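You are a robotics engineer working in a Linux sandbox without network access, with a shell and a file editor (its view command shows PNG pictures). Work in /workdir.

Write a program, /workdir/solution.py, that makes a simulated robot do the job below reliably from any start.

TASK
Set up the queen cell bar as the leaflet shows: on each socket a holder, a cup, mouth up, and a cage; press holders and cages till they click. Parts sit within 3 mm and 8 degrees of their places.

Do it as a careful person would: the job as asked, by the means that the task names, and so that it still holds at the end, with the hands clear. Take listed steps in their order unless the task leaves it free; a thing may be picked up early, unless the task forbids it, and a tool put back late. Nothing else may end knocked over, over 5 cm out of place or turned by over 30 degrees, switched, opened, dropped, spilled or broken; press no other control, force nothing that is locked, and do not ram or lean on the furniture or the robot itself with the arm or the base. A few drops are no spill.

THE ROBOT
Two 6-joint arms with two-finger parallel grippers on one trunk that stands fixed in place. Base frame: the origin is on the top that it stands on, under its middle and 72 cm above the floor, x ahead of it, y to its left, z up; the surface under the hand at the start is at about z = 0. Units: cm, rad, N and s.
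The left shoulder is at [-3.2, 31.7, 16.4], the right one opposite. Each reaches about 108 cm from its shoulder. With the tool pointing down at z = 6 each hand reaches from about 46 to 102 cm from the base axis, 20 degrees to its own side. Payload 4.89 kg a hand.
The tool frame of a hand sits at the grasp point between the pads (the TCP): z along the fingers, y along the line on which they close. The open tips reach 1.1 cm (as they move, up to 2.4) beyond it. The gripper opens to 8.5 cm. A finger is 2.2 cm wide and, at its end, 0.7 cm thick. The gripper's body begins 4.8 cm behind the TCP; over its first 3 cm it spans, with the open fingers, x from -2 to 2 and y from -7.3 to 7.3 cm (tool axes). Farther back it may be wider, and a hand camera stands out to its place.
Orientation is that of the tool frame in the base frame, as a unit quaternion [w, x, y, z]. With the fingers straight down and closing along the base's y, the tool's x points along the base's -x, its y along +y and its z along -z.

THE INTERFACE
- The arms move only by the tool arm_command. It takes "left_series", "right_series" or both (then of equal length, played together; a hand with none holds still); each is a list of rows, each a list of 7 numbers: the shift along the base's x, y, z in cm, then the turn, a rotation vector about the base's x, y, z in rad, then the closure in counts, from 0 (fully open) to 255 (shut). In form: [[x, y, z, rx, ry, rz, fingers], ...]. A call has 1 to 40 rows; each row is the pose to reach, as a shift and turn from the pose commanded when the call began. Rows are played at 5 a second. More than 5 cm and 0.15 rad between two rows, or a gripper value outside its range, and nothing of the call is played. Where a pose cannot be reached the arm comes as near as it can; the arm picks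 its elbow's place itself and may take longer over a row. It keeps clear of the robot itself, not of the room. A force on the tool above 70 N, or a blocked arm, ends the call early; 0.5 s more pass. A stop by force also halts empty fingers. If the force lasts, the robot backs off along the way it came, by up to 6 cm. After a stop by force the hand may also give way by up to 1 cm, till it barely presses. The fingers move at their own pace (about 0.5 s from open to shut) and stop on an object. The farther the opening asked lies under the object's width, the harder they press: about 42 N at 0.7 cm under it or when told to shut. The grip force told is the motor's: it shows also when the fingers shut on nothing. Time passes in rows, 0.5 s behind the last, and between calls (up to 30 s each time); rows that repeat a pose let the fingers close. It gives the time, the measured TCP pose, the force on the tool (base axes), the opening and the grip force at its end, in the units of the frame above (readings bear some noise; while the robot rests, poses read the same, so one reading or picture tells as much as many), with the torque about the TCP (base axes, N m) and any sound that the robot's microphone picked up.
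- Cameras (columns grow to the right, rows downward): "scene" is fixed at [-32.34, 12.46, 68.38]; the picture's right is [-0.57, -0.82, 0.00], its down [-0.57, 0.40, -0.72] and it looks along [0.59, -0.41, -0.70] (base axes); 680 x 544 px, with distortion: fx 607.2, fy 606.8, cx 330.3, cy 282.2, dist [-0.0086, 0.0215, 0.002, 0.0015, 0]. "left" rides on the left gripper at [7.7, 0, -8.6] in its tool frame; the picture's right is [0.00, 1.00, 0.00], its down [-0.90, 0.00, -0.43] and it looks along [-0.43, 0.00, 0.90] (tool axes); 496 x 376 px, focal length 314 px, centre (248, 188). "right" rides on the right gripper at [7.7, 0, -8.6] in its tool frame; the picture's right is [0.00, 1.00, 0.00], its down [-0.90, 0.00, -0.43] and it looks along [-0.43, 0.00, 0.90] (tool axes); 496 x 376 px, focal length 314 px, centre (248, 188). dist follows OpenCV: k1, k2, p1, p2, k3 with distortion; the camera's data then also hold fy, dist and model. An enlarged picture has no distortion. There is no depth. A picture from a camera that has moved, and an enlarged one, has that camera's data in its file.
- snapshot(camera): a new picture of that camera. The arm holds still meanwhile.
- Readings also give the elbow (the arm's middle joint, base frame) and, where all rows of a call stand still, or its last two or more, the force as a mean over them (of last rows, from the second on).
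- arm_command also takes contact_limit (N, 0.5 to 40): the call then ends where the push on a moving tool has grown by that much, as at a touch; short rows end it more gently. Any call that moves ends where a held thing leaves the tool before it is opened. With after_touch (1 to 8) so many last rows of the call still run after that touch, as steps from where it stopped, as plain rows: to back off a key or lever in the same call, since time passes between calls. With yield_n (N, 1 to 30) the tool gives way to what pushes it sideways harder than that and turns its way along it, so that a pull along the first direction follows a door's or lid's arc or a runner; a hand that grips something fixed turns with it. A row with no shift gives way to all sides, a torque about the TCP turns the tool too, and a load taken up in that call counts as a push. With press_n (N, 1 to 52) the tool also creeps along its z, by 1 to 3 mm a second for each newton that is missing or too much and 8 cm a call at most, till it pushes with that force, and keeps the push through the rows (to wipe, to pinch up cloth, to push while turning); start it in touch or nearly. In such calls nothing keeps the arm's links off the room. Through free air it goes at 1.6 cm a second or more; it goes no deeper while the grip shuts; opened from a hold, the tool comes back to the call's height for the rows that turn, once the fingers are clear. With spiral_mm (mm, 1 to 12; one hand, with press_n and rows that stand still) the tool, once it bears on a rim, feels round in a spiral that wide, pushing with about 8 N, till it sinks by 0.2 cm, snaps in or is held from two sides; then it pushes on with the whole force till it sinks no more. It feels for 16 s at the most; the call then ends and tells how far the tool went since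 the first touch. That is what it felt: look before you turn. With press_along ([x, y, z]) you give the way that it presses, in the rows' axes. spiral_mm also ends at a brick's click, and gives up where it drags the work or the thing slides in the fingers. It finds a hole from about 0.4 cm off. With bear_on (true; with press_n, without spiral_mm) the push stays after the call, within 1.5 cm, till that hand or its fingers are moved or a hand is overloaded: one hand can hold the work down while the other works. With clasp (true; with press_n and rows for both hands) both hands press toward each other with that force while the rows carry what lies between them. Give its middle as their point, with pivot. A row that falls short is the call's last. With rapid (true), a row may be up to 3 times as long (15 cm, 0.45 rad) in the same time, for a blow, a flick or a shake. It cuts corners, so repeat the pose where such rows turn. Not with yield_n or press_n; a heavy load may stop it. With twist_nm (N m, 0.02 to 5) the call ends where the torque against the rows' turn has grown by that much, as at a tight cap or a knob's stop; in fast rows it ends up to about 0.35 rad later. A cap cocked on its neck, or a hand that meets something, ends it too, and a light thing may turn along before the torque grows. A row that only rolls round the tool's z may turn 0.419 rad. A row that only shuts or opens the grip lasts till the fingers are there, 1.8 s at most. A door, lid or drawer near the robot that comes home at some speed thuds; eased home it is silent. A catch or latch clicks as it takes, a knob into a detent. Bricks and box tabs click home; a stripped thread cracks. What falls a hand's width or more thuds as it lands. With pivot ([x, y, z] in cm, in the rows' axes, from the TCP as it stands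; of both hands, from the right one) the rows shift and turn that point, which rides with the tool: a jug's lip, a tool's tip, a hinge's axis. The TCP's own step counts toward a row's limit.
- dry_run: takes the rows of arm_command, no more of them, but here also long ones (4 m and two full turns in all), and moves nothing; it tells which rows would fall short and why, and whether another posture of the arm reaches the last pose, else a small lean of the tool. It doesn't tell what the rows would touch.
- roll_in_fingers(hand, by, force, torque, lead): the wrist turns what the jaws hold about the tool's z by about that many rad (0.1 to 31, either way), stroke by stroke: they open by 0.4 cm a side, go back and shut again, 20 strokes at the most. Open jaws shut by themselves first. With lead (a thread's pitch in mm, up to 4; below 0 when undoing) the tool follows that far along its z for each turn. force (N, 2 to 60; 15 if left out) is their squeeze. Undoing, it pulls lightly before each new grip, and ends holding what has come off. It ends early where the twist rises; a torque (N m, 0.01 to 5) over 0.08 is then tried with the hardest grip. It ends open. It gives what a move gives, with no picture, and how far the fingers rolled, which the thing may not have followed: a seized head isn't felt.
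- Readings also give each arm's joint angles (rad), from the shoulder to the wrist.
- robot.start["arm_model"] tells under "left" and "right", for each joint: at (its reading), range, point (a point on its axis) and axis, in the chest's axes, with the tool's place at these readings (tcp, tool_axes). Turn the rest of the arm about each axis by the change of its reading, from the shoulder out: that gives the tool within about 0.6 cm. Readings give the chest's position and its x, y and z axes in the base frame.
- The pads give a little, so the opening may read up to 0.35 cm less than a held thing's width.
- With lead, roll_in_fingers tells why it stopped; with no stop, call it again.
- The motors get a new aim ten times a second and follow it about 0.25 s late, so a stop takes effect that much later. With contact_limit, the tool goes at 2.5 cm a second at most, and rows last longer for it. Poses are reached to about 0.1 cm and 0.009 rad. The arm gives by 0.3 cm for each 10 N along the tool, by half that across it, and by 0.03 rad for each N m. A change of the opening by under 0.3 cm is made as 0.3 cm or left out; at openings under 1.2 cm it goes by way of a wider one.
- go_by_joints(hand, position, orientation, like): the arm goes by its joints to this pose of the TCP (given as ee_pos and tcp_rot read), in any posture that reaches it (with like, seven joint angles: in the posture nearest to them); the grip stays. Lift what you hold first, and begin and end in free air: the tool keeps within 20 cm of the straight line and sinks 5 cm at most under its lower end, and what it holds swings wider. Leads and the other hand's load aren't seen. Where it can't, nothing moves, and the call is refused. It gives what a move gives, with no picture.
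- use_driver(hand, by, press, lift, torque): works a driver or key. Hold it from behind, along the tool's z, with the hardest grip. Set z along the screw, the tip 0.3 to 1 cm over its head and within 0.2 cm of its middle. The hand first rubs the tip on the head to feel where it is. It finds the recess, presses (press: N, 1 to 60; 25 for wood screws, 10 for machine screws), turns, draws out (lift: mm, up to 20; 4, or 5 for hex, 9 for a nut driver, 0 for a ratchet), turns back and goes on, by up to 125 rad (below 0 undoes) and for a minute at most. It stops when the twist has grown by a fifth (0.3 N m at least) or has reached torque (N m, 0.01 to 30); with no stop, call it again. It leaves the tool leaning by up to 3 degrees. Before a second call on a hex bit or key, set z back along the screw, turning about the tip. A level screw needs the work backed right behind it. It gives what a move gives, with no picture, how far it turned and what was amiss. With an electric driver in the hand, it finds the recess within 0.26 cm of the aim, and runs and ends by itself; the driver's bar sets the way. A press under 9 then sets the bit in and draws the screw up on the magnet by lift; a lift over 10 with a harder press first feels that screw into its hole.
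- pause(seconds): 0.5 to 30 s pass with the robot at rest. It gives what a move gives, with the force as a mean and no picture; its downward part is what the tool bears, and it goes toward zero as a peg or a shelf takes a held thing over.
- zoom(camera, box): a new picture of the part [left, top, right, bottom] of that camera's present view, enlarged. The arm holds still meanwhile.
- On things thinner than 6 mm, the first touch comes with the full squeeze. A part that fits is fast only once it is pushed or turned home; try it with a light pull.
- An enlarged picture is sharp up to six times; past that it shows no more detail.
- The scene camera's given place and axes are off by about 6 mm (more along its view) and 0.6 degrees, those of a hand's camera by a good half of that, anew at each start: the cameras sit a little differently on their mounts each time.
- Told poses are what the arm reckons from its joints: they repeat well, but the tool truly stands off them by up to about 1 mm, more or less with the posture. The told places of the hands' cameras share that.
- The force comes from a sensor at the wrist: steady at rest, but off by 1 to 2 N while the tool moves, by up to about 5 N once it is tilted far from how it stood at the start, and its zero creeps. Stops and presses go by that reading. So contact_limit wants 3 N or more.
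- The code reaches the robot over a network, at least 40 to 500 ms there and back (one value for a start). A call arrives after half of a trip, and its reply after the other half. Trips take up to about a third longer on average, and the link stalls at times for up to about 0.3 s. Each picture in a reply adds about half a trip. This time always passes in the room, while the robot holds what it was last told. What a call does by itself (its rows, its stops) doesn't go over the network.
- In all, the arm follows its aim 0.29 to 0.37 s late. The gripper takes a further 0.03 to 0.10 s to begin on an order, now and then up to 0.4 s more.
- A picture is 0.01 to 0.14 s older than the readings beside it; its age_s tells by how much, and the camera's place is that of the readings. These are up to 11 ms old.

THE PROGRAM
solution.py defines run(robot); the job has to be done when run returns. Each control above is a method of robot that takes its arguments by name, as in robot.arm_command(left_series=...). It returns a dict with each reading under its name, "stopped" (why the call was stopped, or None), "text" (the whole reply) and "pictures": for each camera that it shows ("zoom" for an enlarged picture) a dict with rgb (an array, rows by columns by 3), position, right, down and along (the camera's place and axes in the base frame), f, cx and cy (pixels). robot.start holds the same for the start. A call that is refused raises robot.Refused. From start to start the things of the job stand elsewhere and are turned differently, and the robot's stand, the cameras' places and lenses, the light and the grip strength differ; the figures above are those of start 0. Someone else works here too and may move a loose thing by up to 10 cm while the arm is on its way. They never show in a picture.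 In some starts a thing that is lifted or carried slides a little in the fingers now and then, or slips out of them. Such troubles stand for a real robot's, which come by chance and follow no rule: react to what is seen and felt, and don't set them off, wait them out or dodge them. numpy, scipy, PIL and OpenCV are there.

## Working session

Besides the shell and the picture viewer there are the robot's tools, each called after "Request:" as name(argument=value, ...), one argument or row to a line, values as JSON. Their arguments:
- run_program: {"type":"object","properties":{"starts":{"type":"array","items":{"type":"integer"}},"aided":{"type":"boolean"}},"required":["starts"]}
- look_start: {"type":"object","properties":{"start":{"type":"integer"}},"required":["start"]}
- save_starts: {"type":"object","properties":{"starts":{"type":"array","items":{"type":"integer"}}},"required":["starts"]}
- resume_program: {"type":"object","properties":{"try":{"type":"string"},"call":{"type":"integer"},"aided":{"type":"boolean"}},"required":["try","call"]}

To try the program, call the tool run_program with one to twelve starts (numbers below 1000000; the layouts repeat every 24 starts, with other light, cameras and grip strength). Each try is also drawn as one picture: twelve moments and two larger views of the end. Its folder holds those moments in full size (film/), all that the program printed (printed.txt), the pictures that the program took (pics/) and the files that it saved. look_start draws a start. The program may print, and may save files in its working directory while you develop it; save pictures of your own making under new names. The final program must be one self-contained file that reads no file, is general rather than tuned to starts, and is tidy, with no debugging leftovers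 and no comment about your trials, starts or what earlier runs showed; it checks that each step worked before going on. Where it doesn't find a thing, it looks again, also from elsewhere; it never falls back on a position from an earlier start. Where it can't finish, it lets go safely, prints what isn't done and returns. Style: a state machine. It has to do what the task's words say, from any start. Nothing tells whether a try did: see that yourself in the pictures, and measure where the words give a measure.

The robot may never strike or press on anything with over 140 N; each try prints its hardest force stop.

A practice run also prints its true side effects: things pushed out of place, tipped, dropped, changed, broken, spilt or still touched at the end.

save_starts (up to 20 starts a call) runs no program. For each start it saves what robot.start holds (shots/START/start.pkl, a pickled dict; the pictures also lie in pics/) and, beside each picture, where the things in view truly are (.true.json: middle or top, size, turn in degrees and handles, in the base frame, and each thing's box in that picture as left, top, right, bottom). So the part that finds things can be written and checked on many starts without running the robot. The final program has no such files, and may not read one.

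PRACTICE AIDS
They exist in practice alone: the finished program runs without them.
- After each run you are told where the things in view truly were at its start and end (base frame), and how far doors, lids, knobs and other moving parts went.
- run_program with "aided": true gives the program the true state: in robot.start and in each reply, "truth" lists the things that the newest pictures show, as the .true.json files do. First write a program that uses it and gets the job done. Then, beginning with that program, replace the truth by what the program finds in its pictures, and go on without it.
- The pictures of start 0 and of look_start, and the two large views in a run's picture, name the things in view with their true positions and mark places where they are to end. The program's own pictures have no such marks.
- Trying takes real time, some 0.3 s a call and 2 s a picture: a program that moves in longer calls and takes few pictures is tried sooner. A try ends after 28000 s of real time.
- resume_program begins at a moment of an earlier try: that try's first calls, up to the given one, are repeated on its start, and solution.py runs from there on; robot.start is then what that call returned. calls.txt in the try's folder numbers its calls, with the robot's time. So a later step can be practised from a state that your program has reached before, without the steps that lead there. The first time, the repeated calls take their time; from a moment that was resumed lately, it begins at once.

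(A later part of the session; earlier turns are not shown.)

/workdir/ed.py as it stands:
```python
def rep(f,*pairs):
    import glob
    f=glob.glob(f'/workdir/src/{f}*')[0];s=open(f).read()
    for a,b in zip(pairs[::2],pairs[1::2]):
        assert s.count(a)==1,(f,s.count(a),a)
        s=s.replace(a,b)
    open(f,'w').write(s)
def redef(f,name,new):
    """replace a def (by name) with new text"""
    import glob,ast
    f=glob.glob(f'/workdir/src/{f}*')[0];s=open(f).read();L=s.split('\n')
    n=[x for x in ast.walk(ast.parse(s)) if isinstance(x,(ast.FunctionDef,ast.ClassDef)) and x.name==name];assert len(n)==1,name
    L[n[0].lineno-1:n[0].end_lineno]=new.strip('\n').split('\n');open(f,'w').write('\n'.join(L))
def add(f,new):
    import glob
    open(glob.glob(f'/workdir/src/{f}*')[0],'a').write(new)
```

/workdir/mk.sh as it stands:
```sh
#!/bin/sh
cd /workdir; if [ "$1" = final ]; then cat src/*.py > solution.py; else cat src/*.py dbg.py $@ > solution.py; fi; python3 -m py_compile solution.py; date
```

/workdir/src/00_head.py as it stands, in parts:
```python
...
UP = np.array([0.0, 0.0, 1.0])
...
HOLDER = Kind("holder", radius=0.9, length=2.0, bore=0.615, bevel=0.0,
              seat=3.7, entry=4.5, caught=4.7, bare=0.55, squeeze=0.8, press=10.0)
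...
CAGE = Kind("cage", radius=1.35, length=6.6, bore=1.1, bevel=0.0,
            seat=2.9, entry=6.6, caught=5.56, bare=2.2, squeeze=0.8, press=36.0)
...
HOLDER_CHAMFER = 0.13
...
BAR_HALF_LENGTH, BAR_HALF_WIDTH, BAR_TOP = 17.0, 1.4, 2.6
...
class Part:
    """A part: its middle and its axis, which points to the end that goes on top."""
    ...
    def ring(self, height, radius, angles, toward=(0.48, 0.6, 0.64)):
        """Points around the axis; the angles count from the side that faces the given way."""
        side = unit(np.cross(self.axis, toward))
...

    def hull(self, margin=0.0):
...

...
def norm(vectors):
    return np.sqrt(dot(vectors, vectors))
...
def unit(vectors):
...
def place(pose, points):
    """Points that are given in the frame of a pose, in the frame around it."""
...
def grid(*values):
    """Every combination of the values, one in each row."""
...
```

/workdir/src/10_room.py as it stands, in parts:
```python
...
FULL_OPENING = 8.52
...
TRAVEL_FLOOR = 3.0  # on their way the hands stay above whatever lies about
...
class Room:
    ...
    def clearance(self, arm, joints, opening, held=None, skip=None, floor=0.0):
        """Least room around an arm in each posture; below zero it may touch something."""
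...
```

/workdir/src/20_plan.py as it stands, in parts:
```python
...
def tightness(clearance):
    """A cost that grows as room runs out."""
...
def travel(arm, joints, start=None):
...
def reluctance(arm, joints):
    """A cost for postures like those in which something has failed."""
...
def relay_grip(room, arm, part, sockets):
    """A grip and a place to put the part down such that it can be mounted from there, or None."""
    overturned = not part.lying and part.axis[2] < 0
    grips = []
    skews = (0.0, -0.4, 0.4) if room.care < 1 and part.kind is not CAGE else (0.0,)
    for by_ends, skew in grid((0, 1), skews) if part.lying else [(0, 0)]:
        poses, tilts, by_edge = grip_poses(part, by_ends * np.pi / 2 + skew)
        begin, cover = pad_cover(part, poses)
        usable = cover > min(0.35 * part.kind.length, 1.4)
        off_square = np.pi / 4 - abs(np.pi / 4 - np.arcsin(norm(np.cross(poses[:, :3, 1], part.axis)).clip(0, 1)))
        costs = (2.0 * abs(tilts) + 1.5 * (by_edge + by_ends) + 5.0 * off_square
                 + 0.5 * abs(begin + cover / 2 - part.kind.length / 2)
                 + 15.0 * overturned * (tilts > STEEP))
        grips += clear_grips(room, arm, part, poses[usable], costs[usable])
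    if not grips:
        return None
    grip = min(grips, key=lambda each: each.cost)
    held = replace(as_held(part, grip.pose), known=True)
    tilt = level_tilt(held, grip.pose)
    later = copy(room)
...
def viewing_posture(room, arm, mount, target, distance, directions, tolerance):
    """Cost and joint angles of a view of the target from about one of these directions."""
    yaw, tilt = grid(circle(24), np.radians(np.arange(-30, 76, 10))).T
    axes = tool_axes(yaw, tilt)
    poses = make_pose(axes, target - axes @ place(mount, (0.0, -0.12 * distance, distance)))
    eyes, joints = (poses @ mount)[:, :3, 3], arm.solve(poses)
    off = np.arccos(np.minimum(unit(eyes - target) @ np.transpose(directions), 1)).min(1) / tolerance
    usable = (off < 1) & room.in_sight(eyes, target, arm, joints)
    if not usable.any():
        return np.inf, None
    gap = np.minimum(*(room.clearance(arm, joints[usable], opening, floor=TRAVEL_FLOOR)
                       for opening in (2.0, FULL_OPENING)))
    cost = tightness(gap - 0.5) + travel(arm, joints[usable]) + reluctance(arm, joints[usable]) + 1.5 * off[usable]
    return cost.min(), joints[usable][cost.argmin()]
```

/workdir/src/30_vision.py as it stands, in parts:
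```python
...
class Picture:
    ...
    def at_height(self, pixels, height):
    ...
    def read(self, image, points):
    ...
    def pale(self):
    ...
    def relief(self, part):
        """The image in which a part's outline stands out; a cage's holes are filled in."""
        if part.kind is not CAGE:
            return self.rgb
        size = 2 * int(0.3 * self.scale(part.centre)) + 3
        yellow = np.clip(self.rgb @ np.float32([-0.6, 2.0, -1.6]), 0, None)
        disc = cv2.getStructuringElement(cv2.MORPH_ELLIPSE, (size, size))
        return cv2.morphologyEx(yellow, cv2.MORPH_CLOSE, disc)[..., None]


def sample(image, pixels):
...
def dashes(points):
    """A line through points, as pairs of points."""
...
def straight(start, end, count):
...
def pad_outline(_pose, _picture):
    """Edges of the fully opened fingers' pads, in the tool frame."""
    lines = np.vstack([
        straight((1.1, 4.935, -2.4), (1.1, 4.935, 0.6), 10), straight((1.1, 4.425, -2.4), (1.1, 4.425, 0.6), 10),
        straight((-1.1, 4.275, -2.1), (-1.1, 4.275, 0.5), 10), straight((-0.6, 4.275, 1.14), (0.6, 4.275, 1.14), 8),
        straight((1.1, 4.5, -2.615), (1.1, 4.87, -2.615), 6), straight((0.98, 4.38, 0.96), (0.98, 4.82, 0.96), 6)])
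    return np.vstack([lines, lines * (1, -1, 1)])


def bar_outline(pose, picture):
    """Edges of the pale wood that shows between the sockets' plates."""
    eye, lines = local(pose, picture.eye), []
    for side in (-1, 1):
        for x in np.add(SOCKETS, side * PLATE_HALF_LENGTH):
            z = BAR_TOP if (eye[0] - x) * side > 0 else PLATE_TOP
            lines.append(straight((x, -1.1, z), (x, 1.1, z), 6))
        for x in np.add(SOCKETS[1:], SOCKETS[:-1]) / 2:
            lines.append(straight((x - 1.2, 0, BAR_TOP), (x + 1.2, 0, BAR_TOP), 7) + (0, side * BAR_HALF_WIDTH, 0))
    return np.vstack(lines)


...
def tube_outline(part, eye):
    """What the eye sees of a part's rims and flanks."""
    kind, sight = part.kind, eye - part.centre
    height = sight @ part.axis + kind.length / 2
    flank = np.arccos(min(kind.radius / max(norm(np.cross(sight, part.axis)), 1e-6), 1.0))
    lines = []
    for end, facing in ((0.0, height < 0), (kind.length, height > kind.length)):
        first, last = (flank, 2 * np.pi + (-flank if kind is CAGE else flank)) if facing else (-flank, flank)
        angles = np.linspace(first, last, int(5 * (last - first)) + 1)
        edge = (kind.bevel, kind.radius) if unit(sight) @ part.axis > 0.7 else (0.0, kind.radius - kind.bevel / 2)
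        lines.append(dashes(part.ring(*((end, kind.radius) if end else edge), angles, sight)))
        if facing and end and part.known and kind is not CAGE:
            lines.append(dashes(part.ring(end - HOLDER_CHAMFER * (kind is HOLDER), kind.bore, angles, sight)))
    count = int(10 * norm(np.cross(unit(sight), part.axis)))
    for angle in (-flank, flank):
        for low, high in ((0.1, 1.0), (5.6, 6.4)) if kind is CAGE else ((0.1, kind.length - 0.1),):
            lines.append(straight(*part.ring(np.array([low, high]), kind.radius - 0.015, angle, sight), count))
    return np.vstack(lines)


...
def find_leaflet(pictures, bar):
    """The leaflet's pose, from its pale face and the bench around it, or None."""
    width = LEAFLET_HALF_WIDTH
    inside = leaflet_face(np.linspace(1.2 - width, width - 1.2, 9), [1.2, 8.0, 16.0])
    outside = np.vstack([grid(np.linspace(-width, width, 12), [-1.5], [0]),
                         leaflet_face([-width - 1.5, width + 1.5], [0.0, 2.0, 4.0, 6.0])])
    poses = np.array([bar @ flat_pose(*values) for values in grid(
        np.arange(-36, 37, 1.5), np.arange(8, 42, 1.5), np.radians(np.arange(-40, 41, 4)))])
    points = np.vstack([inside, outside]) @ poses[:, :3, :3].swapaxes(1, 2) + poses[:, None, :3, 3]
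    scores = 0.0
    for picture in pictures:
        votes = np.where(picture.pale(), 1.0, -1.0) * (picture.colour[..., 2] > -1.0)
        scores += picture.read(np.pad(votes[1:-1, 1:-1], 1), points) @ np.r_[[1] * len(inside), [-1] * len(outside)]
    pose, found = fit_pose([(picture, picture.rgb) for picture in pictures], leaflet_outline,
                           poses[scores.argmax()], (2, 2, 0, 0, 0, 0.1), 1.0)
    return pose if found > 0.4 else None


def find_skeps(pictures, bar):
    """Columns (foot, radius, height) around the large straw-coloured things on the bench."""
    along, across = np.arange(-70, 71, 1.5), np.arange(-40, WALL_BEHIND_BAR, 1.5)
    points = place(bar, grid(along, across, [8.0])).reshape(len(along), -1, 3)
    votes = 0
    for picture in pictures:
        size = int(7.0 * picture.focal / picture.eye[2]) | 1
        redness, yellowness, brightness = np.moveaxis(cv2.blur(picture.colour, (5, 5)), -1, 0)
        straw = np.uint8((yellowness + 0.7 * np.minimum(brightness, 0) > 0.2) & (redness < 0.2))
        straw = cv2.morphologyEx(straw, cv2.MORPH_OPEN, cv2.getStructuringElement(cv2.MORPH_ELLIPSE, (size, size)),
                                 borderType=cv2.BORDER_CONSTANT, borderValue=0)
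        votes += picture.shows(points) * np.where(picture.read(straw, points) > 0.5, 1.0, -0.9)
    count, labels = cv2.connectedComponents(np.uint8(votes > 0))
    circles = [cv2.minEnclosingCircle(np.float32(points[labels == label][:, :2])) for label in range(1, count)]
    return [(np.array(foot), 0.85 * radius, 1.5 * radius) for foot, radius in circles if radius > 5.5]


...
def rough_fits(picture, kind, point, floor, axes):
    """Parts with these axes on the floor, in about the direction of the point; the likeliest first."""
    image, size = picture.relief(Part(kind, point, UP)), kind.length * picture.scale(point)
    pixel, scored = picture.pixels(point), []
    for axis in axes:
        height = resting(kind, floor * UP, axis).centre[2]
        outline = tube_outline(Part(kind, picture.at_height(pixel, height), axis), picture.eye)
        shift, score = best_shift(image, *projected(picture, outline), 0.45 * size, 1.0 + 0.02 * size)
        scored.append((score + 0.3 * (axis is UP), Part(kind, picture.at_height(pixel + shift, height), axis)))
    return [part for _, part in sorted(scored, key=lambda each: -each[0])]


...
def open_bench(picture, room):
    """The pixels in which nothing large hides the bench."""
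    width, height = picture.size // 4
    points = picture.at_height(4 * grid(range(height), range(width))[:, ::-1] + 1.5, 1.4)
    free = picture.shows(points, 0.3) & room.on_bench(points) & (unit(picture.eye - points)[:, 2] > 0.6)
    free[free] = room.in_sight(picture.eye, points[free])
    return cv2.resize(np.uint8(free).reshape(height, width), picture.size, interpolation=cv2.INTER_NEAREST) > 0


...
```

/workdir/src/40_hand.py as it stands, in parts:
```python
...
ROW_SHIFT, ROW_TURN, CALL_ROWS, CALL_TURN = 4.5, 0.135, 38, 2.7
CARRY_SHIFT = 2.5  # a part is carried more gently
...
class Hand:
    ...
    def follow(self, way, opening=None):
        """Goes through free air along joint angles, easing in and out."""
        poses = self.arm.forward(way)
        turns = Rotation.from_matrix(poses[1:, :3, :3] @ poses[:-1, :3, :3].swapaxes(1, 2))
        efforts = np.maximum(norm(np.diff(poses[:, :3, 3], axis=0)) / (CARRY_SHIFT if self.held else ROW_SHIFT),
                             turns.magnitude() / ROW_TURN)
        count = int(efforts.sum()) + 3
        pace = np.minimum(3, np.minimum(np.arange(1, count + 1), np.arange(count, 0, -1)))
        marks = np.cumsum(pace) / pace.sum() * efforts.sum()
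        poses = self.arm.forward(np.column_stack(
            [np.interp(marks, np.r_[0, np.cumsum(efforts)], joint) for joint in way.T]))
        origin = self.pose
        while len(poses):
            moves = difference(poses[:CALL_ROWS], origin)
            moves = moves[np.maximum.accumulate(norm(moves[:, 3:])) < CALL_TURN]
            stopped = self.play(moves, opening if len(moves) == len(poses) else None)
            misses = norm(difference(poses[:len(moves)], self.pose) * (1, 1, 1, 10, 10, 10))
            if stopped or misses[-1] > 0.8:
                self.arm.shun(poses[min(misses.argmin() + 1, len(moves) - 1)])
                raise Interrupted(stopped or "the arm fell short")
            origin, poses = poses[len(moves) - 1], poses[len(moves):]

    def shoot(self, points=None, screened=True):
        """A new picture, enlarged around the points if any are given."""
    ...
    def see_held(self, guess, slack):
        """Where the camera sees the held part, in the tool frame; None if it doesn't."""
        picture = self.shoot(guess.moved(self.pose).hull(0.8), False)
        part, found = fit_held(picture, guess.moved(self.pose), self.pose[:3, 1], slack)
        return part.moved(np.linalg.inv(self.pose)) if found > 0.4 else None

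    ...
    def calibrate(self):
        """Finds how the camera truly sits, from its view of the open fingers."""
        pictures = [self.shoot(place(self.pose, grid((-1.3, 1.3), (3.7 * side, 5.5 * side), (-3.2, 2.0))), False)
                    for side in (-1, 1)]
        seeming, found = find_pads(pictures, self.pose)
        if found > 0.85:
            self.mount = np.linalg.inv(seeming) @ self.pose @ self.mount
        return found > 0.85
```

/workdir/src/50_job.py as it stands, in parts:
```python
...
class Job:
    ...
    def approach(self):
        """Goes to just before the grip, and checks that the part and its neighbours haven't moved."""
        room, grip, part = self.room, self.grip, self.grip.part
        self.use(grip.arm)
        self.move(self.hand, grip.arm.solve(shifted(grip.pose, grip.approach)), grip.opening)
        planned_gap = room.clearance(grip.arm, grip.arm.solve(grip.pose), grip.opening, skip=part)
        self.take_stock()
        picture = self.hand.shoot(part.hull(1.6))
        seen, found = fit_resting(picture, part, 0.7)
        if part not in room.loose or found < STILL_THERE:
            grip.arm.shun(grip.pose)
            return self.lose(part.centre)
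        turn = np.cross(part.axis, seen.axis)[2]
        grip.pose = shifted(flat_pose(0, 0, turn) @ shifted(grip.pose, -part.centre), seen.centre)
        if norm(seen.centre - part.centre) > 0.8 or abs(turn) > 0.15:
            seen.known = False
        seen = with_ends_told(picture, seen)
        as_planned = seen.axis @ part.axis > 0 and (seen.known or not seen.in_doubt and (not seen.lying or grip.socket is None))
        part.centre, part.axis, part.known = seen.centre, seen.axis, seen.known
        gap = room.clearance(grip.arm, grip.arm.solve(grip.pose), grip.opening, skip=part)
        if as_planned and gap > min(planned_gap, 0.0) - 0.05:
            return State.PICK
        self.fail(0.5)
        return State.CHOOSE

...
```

```bash
cd /workdir; python3 - <<'E'
from ed import *
rep('20','''        off_square = np.pi / 4 - abs(np.pi / 4 - np.arcsin(norm(np.cross(poses[:, :3, 1], part.axis)).clip(0, 1)))
        costs = (2.0 * abs(tilts) + 1.5 * (by_edge + by_ends) + 5.0 * off_square
''','''        to_jaws = np.arccos(np.minimum(abs(poses[:, :3, 1] @ part.axis), 1.0))
        off_square = np.minimum(to_jaws, np.pi / 2 - to_jaws)
        costs = (2.0 * abs(tilts) + 1.5 * (by_edge + by_ends) + 5.0 * off_square
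''',
'''    gap = np.minimum(*(room.clearance(arm, joints[usable], opening, floor=TRAVEL_FLOOR)
                       for opening in (2.0, FULL_OPENING)))
    cost = tightness(gap - 0.5) + travel(arm, joints[usable]) + reluctance(arm, joints[usable]) + 1.5 * off[usable]
    return cost.min(), joints[usable][cost.argmin()]''',
'''    joints, off = joints[usable], off[usable]
    gaps = [room.clearance(arm, joints, opening, floor=TRAVEL_FLOOR) for opening in (2.0, FULL_OPENING)]
    cost = tightness(np.min(gaps, 0) - 0.5) + travel(arm, joints) + reluctance(arm, joints) + 1.5 * off
    return cost.min(), joints[cost.argmin()]''')
rep('30','''    lines = np.vstack([
        straight((1.1, 4.935, -2.4), (1.1, 4.935, 0.6), 10), straight((1.1, 4.425, -2.4), (1.1, 4.425, 0.6), 10),
        straight((-1.1, 4.275, -2.1), (-1.1, 4.275, 0.5), 10), straight((-0.6, 4.275, 1.14), (0.6, 4.275, 1.14), 8),
        straight((1.1, 4.5, -2.615), (1.1, 4.87, -2.615), 6), straight((0.98, 4.38, 0.96), (0.98, 4.82, 0.96), 6)])
''','''    lines = np.vstack([straight((1.1, 4.935, -2.4), (1.1, 4.935, 0.6), 10),
                       straight((1.1, 4.425, -2.4), (1.1, 4.425, 0.6), 10),
                       straight((-1.1, 4.275, -2.1), (-1.1, 4.275, 0.5), 10),
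                       straight((-0.6, 4.275, 1.14), (0.6, 4.275, 1.14), 8),
                       straight((1.1, 4.5, -2.615), (1.1, 4.87, -2.615), 6),
                       straight((0.98, 4.38, 0.96), (0.98, 4.82, 0.96), 6)])
''',
'''            lines.append(straight((x - 1.2, 0, BAR_TOP), (x + 1.2, 0, BAR_TOP), 7) + (0, side * BAR_HALF_WIDTH, 0))
''','''            y = side * BAR_HALF_WIDTH
            lines.append(straight((x - 1.2, y, BAR_TOP), (x + 1.2, y, BAR_TOP), 7))
''',
'''    lines = []
    for end, facing in ((0.0, height < 0), (kind.length, height > kind.length)):
        first, last = (flank, 2 * np.pi + (-flank if kind is CAGE else flank)) if facing else (-flank, flank)
        angles = np.linspace(first, last, int(5 * (last - first)) + 1)
        edge = (kind.bevel, kind.radius) if unit(sight) @ part.axis > 0.7 else (0.0, kind.radius - kind.bevel / 2)
        lines.append(dashes(part.ring(*((end, kind.radius) if end else edge), angles, sight)))
        if facing and end and part.known and kind is not CAGE:
            lines.append(dashes(part.ring(end - HOLDER_CHAMFER * (kind is HOLDER), kind.bore, angles, sight)))
''','''    from_above = unit(sight) @ part.axis > 0.7
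    lower_rim = (kind.bevel, kind.radius) if from_above else (0.0, kind.radius - kind.bevel / 2)
    lines = []
    for rim, is_top, facing in ((lower_rim, False, height < 0),
                                ((kind.length, kind.radius), True, height > kind.length)):
        first, last = (flank, 2 * np.pi + (-flank if kind is CAGE else flank)) if facing else (-flank, flank)
        angles = np.linspace(first, last, int(5 * (last - first)) + 1)
        lines.append(dashes(part.ring(*rim, angles, sight)))
        if facing and is_top and part.known and kind is not CAGE:
            mouth = kind.length - HOLDER_CHAMFER * (kind is HOLDER)
            lines.append(dashes(part.ring(mouth, kind.bore, angles, sight)))
''',
'''            lines.append(straight(*part.ring(np.array([low, high]), kind.radius - 0.015, angle, sight), count))
''','''            start, end = part.ring(np.array([low, high]), kind.radius - 0.015, angle, sight)
            lines.append(straight(start, end, count))
''',
'''    scores = 0.0
    for picture in pictures:
        votes = np.where(picture.pale(), 1.0, -1.0) * (picture.colour[..., 2] > -1.0)
        scores += picture.read(np.pad(votes[1:-1, 1:-1], 1), points) @ np.r_[[1] * len(inside), [-1] * len(outside)]
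''','''    scores, signs = 0.0, np.repeat([1, -1], [len(inside), len(outside)])
    for picture in pictures:
        votes = np.where(picture.pale(), 1.0, -1.0) * (picture.colour[..., 2] > -1.0)
        scores += picture.read(np.pad(votes[1:-1, 1:-1], 1), points) @ signs
''',
'''        straw = cv2.morphologyEx(straw, cv2.MORPH_OPEN, cv2.getStructuringElement(cv2.MORPH_ELLIPSE, (size, size)),
                                 borderType=cv2.BORDER_CONSTANT, borderValue=0)
''','''        straw = cv2.morphologyEx(straw, cv2.MORPH_OPEN, disc(size),
                                 borderType=cv2.BORDER_CONSTANT, borderValue=0)
''',
'''    circles = [cv2.minEnclosingCircle(np.float32(points[labels == label][:, :2])) for label in range(1, count)]
''','''    circles = [cv2.minEnclosingCircle(np.float32(points[labels == label][:, :2]))
               for label in range(1, count)]
''',
'''        disc = cv2.getStructuringElement(cv2.MORPH_ELLIPSE, (size, size))
        return cv2.morphologyEx(yellow, cv2.MORPH_CLOSE, disc)[..., None]

''','''        return cv2.morphologyEx(yellow, cv2.MORPH_CLOSE, disc(size))[..., None]


def disc(size):
    return cv2.getStructuringElement(cv2.MORPH_ELLIPSE, (size, size))

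''',
'''        scored.append((score + 0.3 * (axis is UP), Part(kind, picture.at_height(pixel + shift, height), axis)))
''','''        part = Part(kind, picture.at_height(pixel + shift, height), axis)
        scored.append((score + 0.3 * (axis is UP), part))
''',
'''    return cv2.resize(np.uint8(free).reshape(height, width), picture.size, interpolation=cv2.INTER_NEAREST) > 0
''','''    coarse = np.uint8(free).reshape(height, width)
    return cv2.resize(coarse, picture.size, interpolation=cv2.INTER_NEAREST) > 0
''')
rep('40','''        efforts = np.maximum(norm(np.diff(poses[:, :3, 3], axis=0)) / (CARRY_SHIFT if self.held else ROW_SHIFT),
                             turns.magnitude() / ROW_TURN)
''','''        shifts = norm(np.diff(poses[:, :3, 3], axis=0))
        efforts = np.maximum(shifts / (CARRY_SHIFT if self.held else ROW_SHIFT), turns.magnitude() / ROW_TURN)
''',
'''        pictures = [self.shoot(place(self.pose, grid((-1.3, 1.3), (3.7 * side, 5.5 * side), (-3.2, 2.0))), False)
                    for side in (-1, 1)]
''','''        fingers = [grid((-1.3, 1.3), (3.7 * side, 5.5 * side), (-3.2, 2.0)) for side in (-1, 1)]
        pictures = [self.shoot(place(self.pose, finger), screened=False) for finger in fingers]
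''',
'''.hull(0.8), False)''','''.hull(0.8), screened=False)''')
rep('50','''        as_planned = seen.axis @ part.axis > 0 and (seen.known or not seen.in_doubt and (not seen.lying or grip.socket is None))
''','''        ends_matter = seen.in_doubt or seen.lying and grip.socket is not None
        as_planned = seen.axis @ part.axis > 0 and (seen.known or not ends_matter)
''')
E
awk 'length>110 {print FILENAME": "FNR": "length}' src/*.py; ./mk.sh
```

```text
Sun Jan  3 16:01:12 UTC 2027
```

Request:
run_program(
  starts=[96,97,98,99,100,101,102,103,104,105,106,107],
  aided=false,
)

```text
start 96: the program ran to its end; ended at 556 s after 361 calls; force stops 0; side effects: none; picture: runs/024_start96/film.png
truly, at the start (base frame, cm): cell cup middle [37.2, -16.5, 0.8], turned 161.0 degrees; cell cup middle [24.2, -31.5, 0.8], turned -85.0 degrees; cell cup middle [28.4, -3.5, 0.8], turned -58.0 degrees; cup holder middle [32.4, -4.6, 1.0], turned -80.0 degrees; cell cage middle [55.2, -27.2, 1.4], turned 161.0 degrees; cup holder middle [30.6, 0.5, 1.0], turned -1.0 degrees; cell cage middle [52.3, -36.2, 1.4], turned 4.0 degrees; cell cage middle [47.4, -21.7, 1.4], turned 160.0 degrees; cup holder middle [-4.7, -6.0, 1.0], turned -26.0 degrees; cell cage middle [46.0, -47.2, 1.4], turned -110.0 degrees; cell bar leaflet middle [52.3, -1.3, 13.3], turned -45.0 degrees; queen cell bar middle [27.2, -22.3, 4.2], turned -45.0 degrees
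truly, at the end (base frame, cm): cell cup middle [29.3, -24.4, 5.8], turned 146.0 degrees; cell cup middle [33.6, -28.7, 5.8], turned -103.0 degrees; cup holder middle [29.3, -24.4, 4.7], turned -65.0 degrees; cell cage middle [25.1, -20.1, 6.2], turned 60.0 degrees; cell cage middle [20.8, -15.9, 6.2], turned 60.0 degrees; cell cage middle [33.5, -28.6, 6.2], turned 46.0 degrees; cup holder middle [33.5, -28.6, 4.7], turned -57.0 degrees; cell cage middle [29.3, -24.4, 6.2], turned 45.0 degrees

start 97: the program ran to its end; ended at 669 s after 381 calls; force stops 0; side effects: none; picture: runs/024_start97/film.png
truly, at the start (base frame, cm): cell cup middle [31.5, 24.7, 0.8], turned 156.0 degrees; cell cup middle [48.5, 10.5, 0.8], turned 177.0 degrees; cell cup middle [36.5, -6.6, 0.8], turned 45.0 degrees; cell cup middle [36.6, 1.1, 0.8], turned -71.0 degrees; cup holder middle [15.0, 15.7, 1.0], turned -162.0 degrees; cell cage middle [17.1, -49.6, 1.4], turned -92.0 degrees; cup holder middle [41.6, -17.7, 1.0], turned -60.0 degrees; cell cage middle [34.1, -43.7, 1.4], turned 157.0 degrees; cup holder middle [20.4, 20.0, 1.0], turned -14.0 degrees; cell cage middle [18.1, -30.6, 1.4], turned -20.0 degrees; cup holder middle [46.8, -3.6, 1.0], turned -174.0 degrees; cell cage middle [16.5, -5.0, 1.4], turned 113.0 degrees; small straw skep middle [65.5, -60.0, 8.2], turned -90.0 degrees; cell bar leaflet middle [64.2, -17.5, 13.3], turned -93.0 degrees; queen cell bar middle [28.5, -10.0, 4.2], turned -90.0 degrees
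truly, at the end (base frame, cm): cell cup middle [28.5, -19.0, 5.8], turned 80.0 degrees; cell cup middle [28.5, -13.0, 5.8], turned 131.0 degrees; cup holder middle [28.5, -13.0, 4.7], turned -177.0 degrees; cell cage middle [28.5, -7.0, 6.2], turned -179.0 degrees; cell cage middle [28.5, -13.0, 6.2], turned -168.0 degrees; cup holder middle [28.5, -19.0, 4.7], turned -75.0 degrees; cell cage middle [28.5, -1.0, 6.2], turned -180.0 degrees; cell cage middle [28.5, -19.0, 6.2], turned -3.0 degrees

start 98: the program ran to its end; ended at 550 s after 351 calls; force stops 0; side effects: none; picture: runs/024_start98/film.png
truly, at the start (base frame, cm): cell cup middle [18.9, 12.5, 0.8], turned -123.0 degrees; cell cup middle [19.6, 22.8, 0.8], turned -176.0 degrees; cell cup middle [49.1, 2.5, 0.8], turned -173.0 degrees; cell cup middle [29.4, 22.6, 0.8], turned 141.0 degrees; cell cage middle [12.7, -2.5, 1.4], turned 64.0 degrees; cup holder middle [36.2, 24.9, 1.0], turned -81.0 degrees; cell cage middle [20.4, -19.4, 1.4], turned -27.0 degrees; cup holder middle [36.8, -5.7, 1.0], turned 56.0 degrees; cell cage middle [43.8, -9.4, 1.4], turned 44.0 degrees; cup holder middle [13.3, 6.2, 1.0], turned -57.0 degrees; cell cage middle [36.0, -15.1, 1.4], turned -33.0 degrees; cell bar leaflet middle [64.5, 1.9, 13.3], turned -95.0 degrees; queen cell bar middle [28.5, 0.0, 4.2], turned -90.0 degrees
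truly, at the end (base frame, cm): cell cup middle [28.4, -9.1, 5.9], turned 80.0 degrees; cell cup middle [28.4, -3.0, 5.8], turned 171.0 degrees; cup holder middle [28.5, -9.0, 4.8], turned -81.0 degrees; cell cage middle [28.5, 3.0, 6.2], turned -180.0 degrees; cell cage middle [28.5, -9.0, 6.2], turned 0.0 degrees; cell cage middle [28.5, 9.0, 6.2], turned -180.0 degrees; cup holder middle [28.5, -3.0, 4.7], turned -101.0 degrees; cell cage middle [28.5, -3.0, 6.2], turned -180.0 degrees

start 99: the program ran to its end; ended at 693 s after 439 calls; force stops 0; side effects: none; picture: runs/024_start99/film.png
truly, at the start (base frame, cm): cell cup middle [13.2, 8.2, 0.8], turned 9.0 degrees; cell cup middle [32.9, -17.4, 0.8], turned -12.0 degrees; cell cup middle [25.1, -2.6, 0.8], turned 146.0 degrees; cell cup middle [15.2, -25.1, 0.8], turned 148.0 degrees; cup holder middle [0.0, -26.2, 1.0], turned 88.0 degrees; cell cage middle [49.9, -47.4, 1.4], turned -12.0 degrees; cup holder middle [0.3, -19.9, 1.0], turned 148.0 degrees; cell cage middle [37.3, -42.0, 1.4], turned 0.0 degrees; cup holder middle [6.5, -25.7, 1.0], turned 90.0 degrees; cell cage middle [56.7, -40.3, 1.4], turned 16.0 degrees; cup holder middle [22.8, -6.5, 1.0], turned -30.0 degrees; cell cage middle [20.9, -34.8, 1.4], turned 77.0 degrees; cell bar leaflet middle [40.6, 3.0, 13.3], turned -37.0 degrees; queen cell bar middle [27.2, -22.3, 4.2], turned -45.0 degrees
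truly, at the end (base frame, cm): cell cup middle [29.3, -24.4, 5.9], turned -28.0 degrees; cell cup middle [33.5, -28.7, 5.8], turned 116.0 degrees; cup holder middle [25.0, -20.2, 4.8], turned 73.0 degrees; cell cage middle [25.0, -20.2, 6.2], turned 45.0 degrees; cup holder middle [29.3, -24.4, 4.8], turned -151.0 degrees; cell cage middle [29.3, -24.4, 6.2], turned 45.0 degrees; cup holder middle [20.8, -15.9, 4.8], turned 75.0 degrees; cell cage middle [33.5, -28.6, 6.2], turned 24.0 degrees; cup holder middle [33.5, -28.6, 4.7], turned -24.0 degrees; cell cage middle [20.8, -15.9, 6.2], turned -150.0 degrees

start 100: the program ran to its end; ended at 627 s after 419 calls; force stops 0; side effects: none; picture: runs/024_start100/film.png
truly, at the start (base frame, cm): cell cup middle [42.0, -9.7, 0.8], turned 179.0 degrees; cell cup middle [33.0, -1.8, 0.8], turned -154.0 degrees; cell cup middle [26.2, 6.0, 0.8], turned -32.0 degrees; cell cup middle [26.6, -11.6, 0.8], turned 8.0 degrees; cup holder middle [36.6, -18.9, 1.0], turned -9.0 degrees; cell cage middle [45.7, -40.0, 1.4], turned 21.0 degrees; cup holder middle [17.2, -4.2, 1.0], turned 169.0 degrees; cell cage middle [37.1, -51.0, 1.4], turned 151.0 degrees; cup holder middle [11.3, -25.9, 1.0], turned -62.0 degrees; cell cage middle [41.4, -21.6, 1.4], turned -127.0 degrees; cup holder middle [-9.8, -11.4, 1.0], turned -54.0 degrees; cell cage middle [18.9, -31.3, 1.4], turned -149.0 degrees; cell bar leaflet middle [52.4, -0.9, 13.3], turned -42.0 degrees; queen cell bar middle [27.2, -22.3, 4.2], turned -45.0 degrees
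truly, at the end (base frame, cm): cell cup middle [29.4, -24.4, 5.8], turned 179.0 degrees; cell cup middle [33.7, -28.7, 5.8], turned -169.0 degrees; cell cup middle [25.2, -20.1, 5.8], turned 28.0 degrees; cell cup middle [20.9, -15.9, 5.8], turned 9.0 degrees; cup holder middle [29.4, -24.4, 4.7], turned -55.0 degrees; cell cage middle [29.4, -24.4, 6.2], turned 61.0 degrees; cup holder middle [25.2, -20.2, 4.7], turned 139.0 degrees; cell cage middle [25.2, -20.2, 6.2], turned 34.0 degrees; cup holder middle [20.9, -15.9, 4.7], turned -76.0 degrees; cell cage middle [20.9, -15.9, 6.2], turned 60.0 degrees; cup holder middle [33.6, -28.7, 4.7], turned 52.0 degrees; cell cage middle [33.6, -28.6, 6.2], turned -12.0 degrees

start 101: the program ran to its end; ended at 606 s after 403 calls; force stops 0; side effects: none; picture: runs/024_start101/film.png
truly, at the start (base frame, cm): cell cup middle [39.5, 45.0, 0.8], turned 159.0 degrees; cell cup middle [46.2, 11.1, 0.8], turned 86.0 degrees; cell cup middle [43.1, 17.7, 0.8], turned 113.0 degrees; cell cup middle [11.6, 16.1, 0.8], turned 26.0 degrees; cup holder middle [33.3, 33.2, 1.0], turned 41.0 degrees; cell cage middle [11.6, 2.3, 1.4], turned 79.0 degrees; cup holder middle [20.1, 12.5, 1.0], turned 97.0 degrees; cell cage middle [32.8, -23.6, 1.4], turned 3.0 degrees; cup holder middle [28.2, 35.0, 1.0], turned 120.0 degrees; cell cage middle [36.7, -9.8, 1.4], turned -19.0 degrees; cup holder middle [8.8, 31.3, 1.0], turned -125.0 degrees; cell cage middle [22.0, -19.4, 1.4], turned -15.0 degrees; cell bar leaflet middle [62.1, 13.2, 13.3], turned -79.0 degrees; queen cell bar middle [28.5, 5.0, 4.2], turned -90.0 degrees
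truly, at the end (base frame, cm): cell cup middle [28.4, 2.0, 5.9], turned 84.0 degrees; cell cup middle [28.4, -4.0, 5.8], turned 68.0 degrees; cell cage middle [28.5, 2.0, 6.2], turned 180.0 degrees; cup holder middle [28.5, 2.0, 4.8], turned -30.0 degrees; cell cage middle [28.5, -4.0, 6.2], turned -103.0 degrees; cup holder middle [28.4, -4.0, 4.7], turned 129.0 degrees

start 102: the program ran to its end; ended at 670 s after 373 calls; force stops 0; side effects: none; picture: runs/024_start102/film.png
truly, at the start (base frame, cm): cup holder middle [24.7, 33.0, 1.0], turned 97.0 degrees; cell cage middle [38.1, -15.0, 1.4], turned -115.0 degrees; cup holder middle [33.8, 30.1, 1.0], turned 33.0 degrees; cell cage middle [18.8, -11.6, 1.4], turned 132.0 degrees; cup holder middle [20.6, 16.2, 1.0], turned 139.0 degrees; cell cage middle [5.3, -12.1, 1.4], turned 148.0 degrees; cup holder middle [19.7, 10.7, 1.0], turned -146.0 degrees; cell cage middle [9.8, -25.7, 1.4], turned 46.0 degrees; cell bar leaflet middle [65.2, 7.0, 13.3], turned -94.0 degrees; small straw skep middle [65.5, -45.0, 8.2], turned -90.0 degrees; queen cell bar middle [28.5, 5.0, 4.2], turned -90.0 degrees
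truly, at the end (base frame, cm): cell cup middle [28.5, -4.0, 5.9], turned -132.0 degrees; cell cup middle [28.5, 2.0, 5.8], turned -46.0 degrees; cup holder middle [28.5, -4.0, 4.8], turned 112.0 degrees; cell cage middle [28.5, 14.0, 6.2], turned -1.0 degrees; cup holder middle [28.5, 2.0, 4.7], turned -13.0 degrees; cell cage middle [28.5, 2.0, 6.2], turned -22.0 degrees; cell cage middle [28.5, -4.0, 6.2], turned -169.0 degrees; cell cage middle [28.5, 8.0, 6.2], turned -180.0 degrees

start 103: the program ran to its end; ended at 578 s after 383 calls; force stops 0; side effects: none; picture: runs/024_start103/film.png
truly, at the start (base frame, cm): cell cup middle [38.1, 7.5, 0.8], turned 178.0 degrees; cell cup middle [25.5, 35.9, 0.8], turned 158.0 degrees; cell cup middle [35.0, 29.3, 0.8], turned 16.0 degrees; cell cup middle [37.7, -9.2, 0.8], turned 93.0 degrees; cup holder middle [10.2, -1.8, 1.0], turned 30.0 degrees; cell cage middle [38.9, -16.1, 1.4], turned -39.0 degrees; cup holder middle [18.3, 15.0, 1.0], turned 94.0 degrees; cell cage middle [12.7, -9.5, 1.4], turned 28.0 degrees; cup holder middle [3.7, 14.8, 1.0], turned -44.0 degrees; cell cage middle [17.4, 7.1, 1.4], turned -60.0 degrees; cup holder middle [42.1, 20.1, 1.0], turned -59.0 degrees; cell cage middle [21.6, -22.3, 1.4], turned 40.0 degrees; cell bar leaflet middle [60.7, -3.9, 13.3], turned -100.0 degrees; queen cell bar middle [28.5, 0.0, 4.2], turned -90.0 degrees
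truly, at the end (base frame, cm): cell cup middle [28.5, -8.9, 5.9], turned 175.0 degrees; cell cup middle [28.5, -3.0, 5.8], turned -30.0 degrees; cup holder middle [28.5, -9.0, 4.8], turned 30.0 degrees; cell cage middle [28.5, -3.0, 6.2], turned 0.0 degrees; cell cage middle [28.5, 9.0, 6.2], turned -179.0 degrees; cup holder middle [28.5, -3.0, 4.7], turned -29.0 degrees; cell cage middle [28.5, 3.0, 6.2], turned -180.0 degrees; cell cage middle [28.5, -9.0, 6.2], turned -21.0 degrees

start 104: the program ran to its end; ended at 689 s after 378 calls; force stops 0; side effects: none; picture: runs/024_start104/film.png
truly, at the start (base frame, cm): cell cup middle [4.6, -6.6, 0.8], turned -143.0 degrees; cell cup middle [-2.4, -12.5, 0.8], turned 152.0 degrees; cell cup middle [30.4, -9.6, 0.8], turned -103.0 degrees; cell cup middle [7.4, -9.7, 0.8], turned -27.0 degrees; cup holder middle [37.3, -11.3, 1.0], turned -119.0 degrees; cell cage middle [24.4, -35.2, 1.4], turned 7.0 degrees; cell cage middle [17.1, -50.4, 1.4], turned -127.0 degrees; cup holder middle [1.3, -26.0, 1.0], turned 158.0 degrees; cell cage middle [11.4, -20.1, 1.4], turned -14.0 degrees; cup holder middle [34.6, -14.5, 1.0], turned 154.0 degrees; cell cage middle [60.3, -28.9, 1.4], turned -38.0 degrees; cell bar leaflet middle [50.3, 2.8, 13.3], turned -55.0 degrees; queen cell bar middle [27.2, -22.3, 4.2], turned -45.0 degrees
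truly, at the end (base frame, cm): cell cup middle [33.6, -28.6, 5.8], turned -37.0 degrees; cell cup middle [29.4, -24.4, 5.8], turned 149.0 degrees; cell cup middle [20.9, -15.9, 5.9], turned -103.0 degrees; cell cup middle [25.1, -20.2, 5.8], turned 49.0 degrees; cup holder middle [25.1, -20.1, 4.7], turned -135.0 degrees; cell cage middle [29.4, -24.4, 6.2], turned 45.0 degrees; cup holder middle [33.6, -28.6, 4.7], turned -61.0 degrees; cell cage middle [25.1, -20.1, 6.2], turned 32.0 degrees; cup holder middle [29.4, -24.4, 4.7], turned 144.0 degrees; cell cage middle [20.9, -15.9, 6.2], turned -150.0 degrees; cup holder middle [20.9, -15.9, 4.8], turned 154.0 degrees; cell cage middle [33.6, -28.6, 6.2], turned 58.0 degrees

start 105: the program ran to its end; ended at 698 s after 427 calls; force stops 0; side effects: none; picture: runs/024_start105/film.png
truly, at the start (base frame, cm): cell cup middle [9.0, -22.7, 0.8], turned -168.0 degrees; cell cup middle [23.8, -4.3, 0.8], turned 86.0 degrees; cell cup middle [7.7, -29.9, 0.8], turned -117.0 degrees; cell cup middle [7.0, -11.7, 0.8], turned 120.0 degrees; cup holder middle [15.4, -0.7, 1.0], turned -18.0 degrees; cell cage middle [38.4, -49.9, 1.4], turned -177.0 degrees; cup holder middle [38.8, -22.1, 1.0], turned 71.0 degrees; cell cage middle [18.7, -32.1, 1.4], turned 158.0 degrees; cup holder middle [10.5, -5.6, 1.0], turned 13.0 degrees; cell cage middle [38.2, -15.3, 1.4], turned 49.0 degrees; cup holder middle [11.7, 8.5, 1.0], turned -89.0 degrees; cell cage middle [28.8, -11.1, 1.4], turned 118.0 degrees; cell bar leaflet middle [55.3, -4.1, 13.3], turned -33.0 degrees; queen cell bar middle [27.2, -22.3, 4.2], turned -45.0 degrees
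truly, at the end (base frame, cm): cell cup middle [20.8, -15.9, 5.8], turned -138.0 degrees; cell cup middle [25.1, -20.1, 5.8], turned 85.0 degrees; cell cup middle [33.5, -28.6, 5.8], turned -147.0 degrees; cell cup middle [29.3, -24.4, 5.9], turned 121.0 degrees; cup holder middle [25.1, -20.1, 4.7], turned -2.0 degrees; cell cage middle [25.1, -20.1, 6.2], turned 34.0 degrees; cup holder middle [20.8, -15.9, 4.7], turned 26.0 degrees; cell cage middle [33.5, -28.6, 6.2], turned -11.0 degrees; cup holder middle [33.5, -28.6, 4.7], turned -32.0 degrees; cell cage middle [20.8, -15.9, 6.2], turned 41.0 degrees; cup holder middle [29.3, -24.4, 4.8], turned -59.0 degrees; cell cage middle [29.3, -24.4, 6.2], turned 45.0 degrees

start 106: the program ran to its end; ended at 798 s after 379 calls; force stops 0; side effects: none; picture: runs/024_start106/film.png
truly, at the start (base frame, cm): cell cup middle [32.4, 15.7, 0.8], turned -60.0 degrees; cell cup middle [10.1, 3.4, 0.8], turned -25.0 degrees; cell cup middle [17.6, -1.6, 0.8], turned -145.0 degrees; cell cup middle [15.4, 22.2, 0.8], turned 19.0 degrees; cup holder middle [3.1, 19.0, 1.0], turned 115.0 degrees; cell cage middle [29.7, -17.8, 1.4], turned -75.0 degrees; cup holder middle [25.2, 23.9, 1.0], turned 65.0 degrees; cell cage middle [39.1, -13.4, 1.4], turned 60.0 degrees; cell cage middle [22.8, -34.1, 1.4], turned -164.0 degrees; cup holder middle [30.2, 27.9, 1.0], turned 141.0 degrees; cell cage middle [33.1, -30.4, 1.4], turned -43.0 degrees; cell bar leaflet middle [61.1, -12.3, 13.3], turned -92.0 degrees
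truly, at the end (base frame, cm): cell cup middle [23.5, -8.9, 5.8], turned -39.0 degrees; cell cup middle [23.5, -3.0, 5.8], turned -146.0 degrees; cup holder middle [23.5, -3.0, 4.7], turned 40.0 degrees; cell cage middle [23.5, 3.0, 6.2], turned -1.0 degrees; cell cage middle [23.5, 9.0, 6.2], turned 180.0 degrees; cup holder middle [23.5, -9.0, 4.7], turned -55.0 degrees; cell cage middle [23.5, -9.0, 6.2], turned 11.0 degrees; cell cage middle [23.5, -3.0, 6.2], turned 0.0 degrees

start 107: the program ran to its end; ended at 666 s after 399 calls; force stops 0; side effects: none; picture: runs/024_start107/film.png
truly, at the start (base frame, cm): cell cup middle [7.1, -4.2, 0.8], turned 177.0 degrees; cell cup middle [18.7, -26.7, 0.8], turned 104.0 degrees; cell cup middle [40.7, -19.9, 0.8], turned 30.0 degrees; cell cup middle [29.9, -12.6, 0.8], turned 92.0 degrees; cup holder middle [23.9, -4.3, 1.0], turned -141.0 degrees; cell cage middle [49.2, -40.4, 1.4], turned 50.0 degrees; cup holder middle [8.0, -15.3, 1.0], turned 73.0 degrees; cell cage middle [44.5, -22.2, 1.4], turned 50.0 degrees; cup holder middle [22.0, -33.4, 1.0], turned -1.0 degrees; cell cage middle [40.7, -61.3, 1.4], turned 173.0 degrees; cup holder middle [31.0, -5.5, 1.0], turned 103.0 degrees; cell cage middle [30.9, -56.4, 1.4], turned -160.0 degrees; cell bar leaflet middle [51.1, -2.2, 13.3], turned -45.0 degrees; queen cell bar middle [27.2, -22.3, 4.2], turned -45.0 degrees
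truly, at the end (base frame, cm): cell cup middle [33.5, -28.7, 5.8], turned -104.0 degrees; cell cup middle [29.3, -24.4, 5.8], turned -45.0 degrees; cell cup middle [25.1, -20.2, 5.8], turned 92.0 degrees; cup holder middle [25.1, -20.2, 4.7], turned -141.0 degrees; cell cage middle [29.3, -24.4, 6.2], turned 46.0 degrees; cup holder middle [29.3, -24.4, 4.7], turned 73.0 degrees; cell cage middle [25.1, -20.2, 6.2], turned 60.0 degrees; cup holder middle [20.8, -15.9, 4.7], turned -30.0 degrees; cell cage middle [20.8, -15.9, 6.2], turned 48.0 degrees; cup holder middle [33.5, -28.7, 4.7], turned 73.0 degrees; cell cage middle [33.5, -28.7, 6.2], turned 59.0 degrees
```

```bash
cd /workdir; python3 sm.py 024; for d in runs/024_*; do echo $d $(grep -c snap $d/out.txt) $(grep -c '^Socket.*complete' $d/out.txt) $(grep -c -E 'CRASH|CAPPED' $d/out.txt); done
```

```text
024_start96 S29 H H H H c c c cRS??? G G G GRSF ++++ real 1286 cpu 56 t548 #360
024_start97 S25 H H H H c c c cRS??? G G G~ G G~ GRSF ++++ real 1498 cpu 63 t655 #378
024_start98 S17 H [H#60l(13,6)S5] H H H c c c cRS???? G G G GRSF ++++ real 1256 cpu 55 t536 #348
024_start99 S46 H H H [H#173l(23,-7)S] H c c c cRS?? G G G G~ [G#394r(54,-38)pairvhvRSF] ++++ real 1615 cpu 77 t684 #438
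024_start100 S39 H H H H c c c cRS???? [G#284r(46,-40)S?] G G G~ G G~ GRSF ++++ real 1436 cpu 65 t622 #418
024_start101 S16 H H H H c c [c#198r(43,18)pa$!S7?] c cRS???? G G G [G#336r(37,-10)pa$!S9] [G#355r(39,-3)] G~ GRSF ++++ real 1284 cpu 72 t597 #402
024_start102 S24 H H H H c c c cRS??? G G [G#298l(19,-12)pairvhv] G~ GRSF ++++ real 1524 cpu 56 t660 #372
024_start103 S24 H H H H c c c cRS???? G G G G~ [G#339l(20,-24)pairvhvRSF] ++++ real 1262 cpu 57 t565 #380
024_start104 S26 H H H H c c c [c#230l(5,-7)pairvhvRS??] G G G~ G G~ GRSF ++++ real 1449 cpu 58 t680 #377
024_start105 S32 H H H H c c c cRS???? G [G#309r(38,-15)pa$!S8?] G G~ G G~ GRSF ++++ real 1565 cpu 72 t692 #426
024_start106 S27 [H#39l(30,28)pS4] H H H H c c c cRS???? G G G G~ GRSF ++++ real 1677 cpu 63 t781 #376
024_start107 S24 [H#35l(22,-34)pS6] H H H H c c c cRS???? G G G~ G G~ GRSF ++++ real 1447 cpu 67 t657 #398
runs/024_start100 8 4 0
runs/024_start101 8 4 0
runs/024_start102 8 4 0
runs/024_start103 8 4 0
runs/024_start104 8 4 0
runs/024_start105 8 4 0
runs/024_start106 8 4 0
runs/024_start107 8 4 0
runs/024_start96 8 4 0
runs/024_start97 8 4 0
runs/024_start98 8 4 0
runs/024_start99 8 4 0
```

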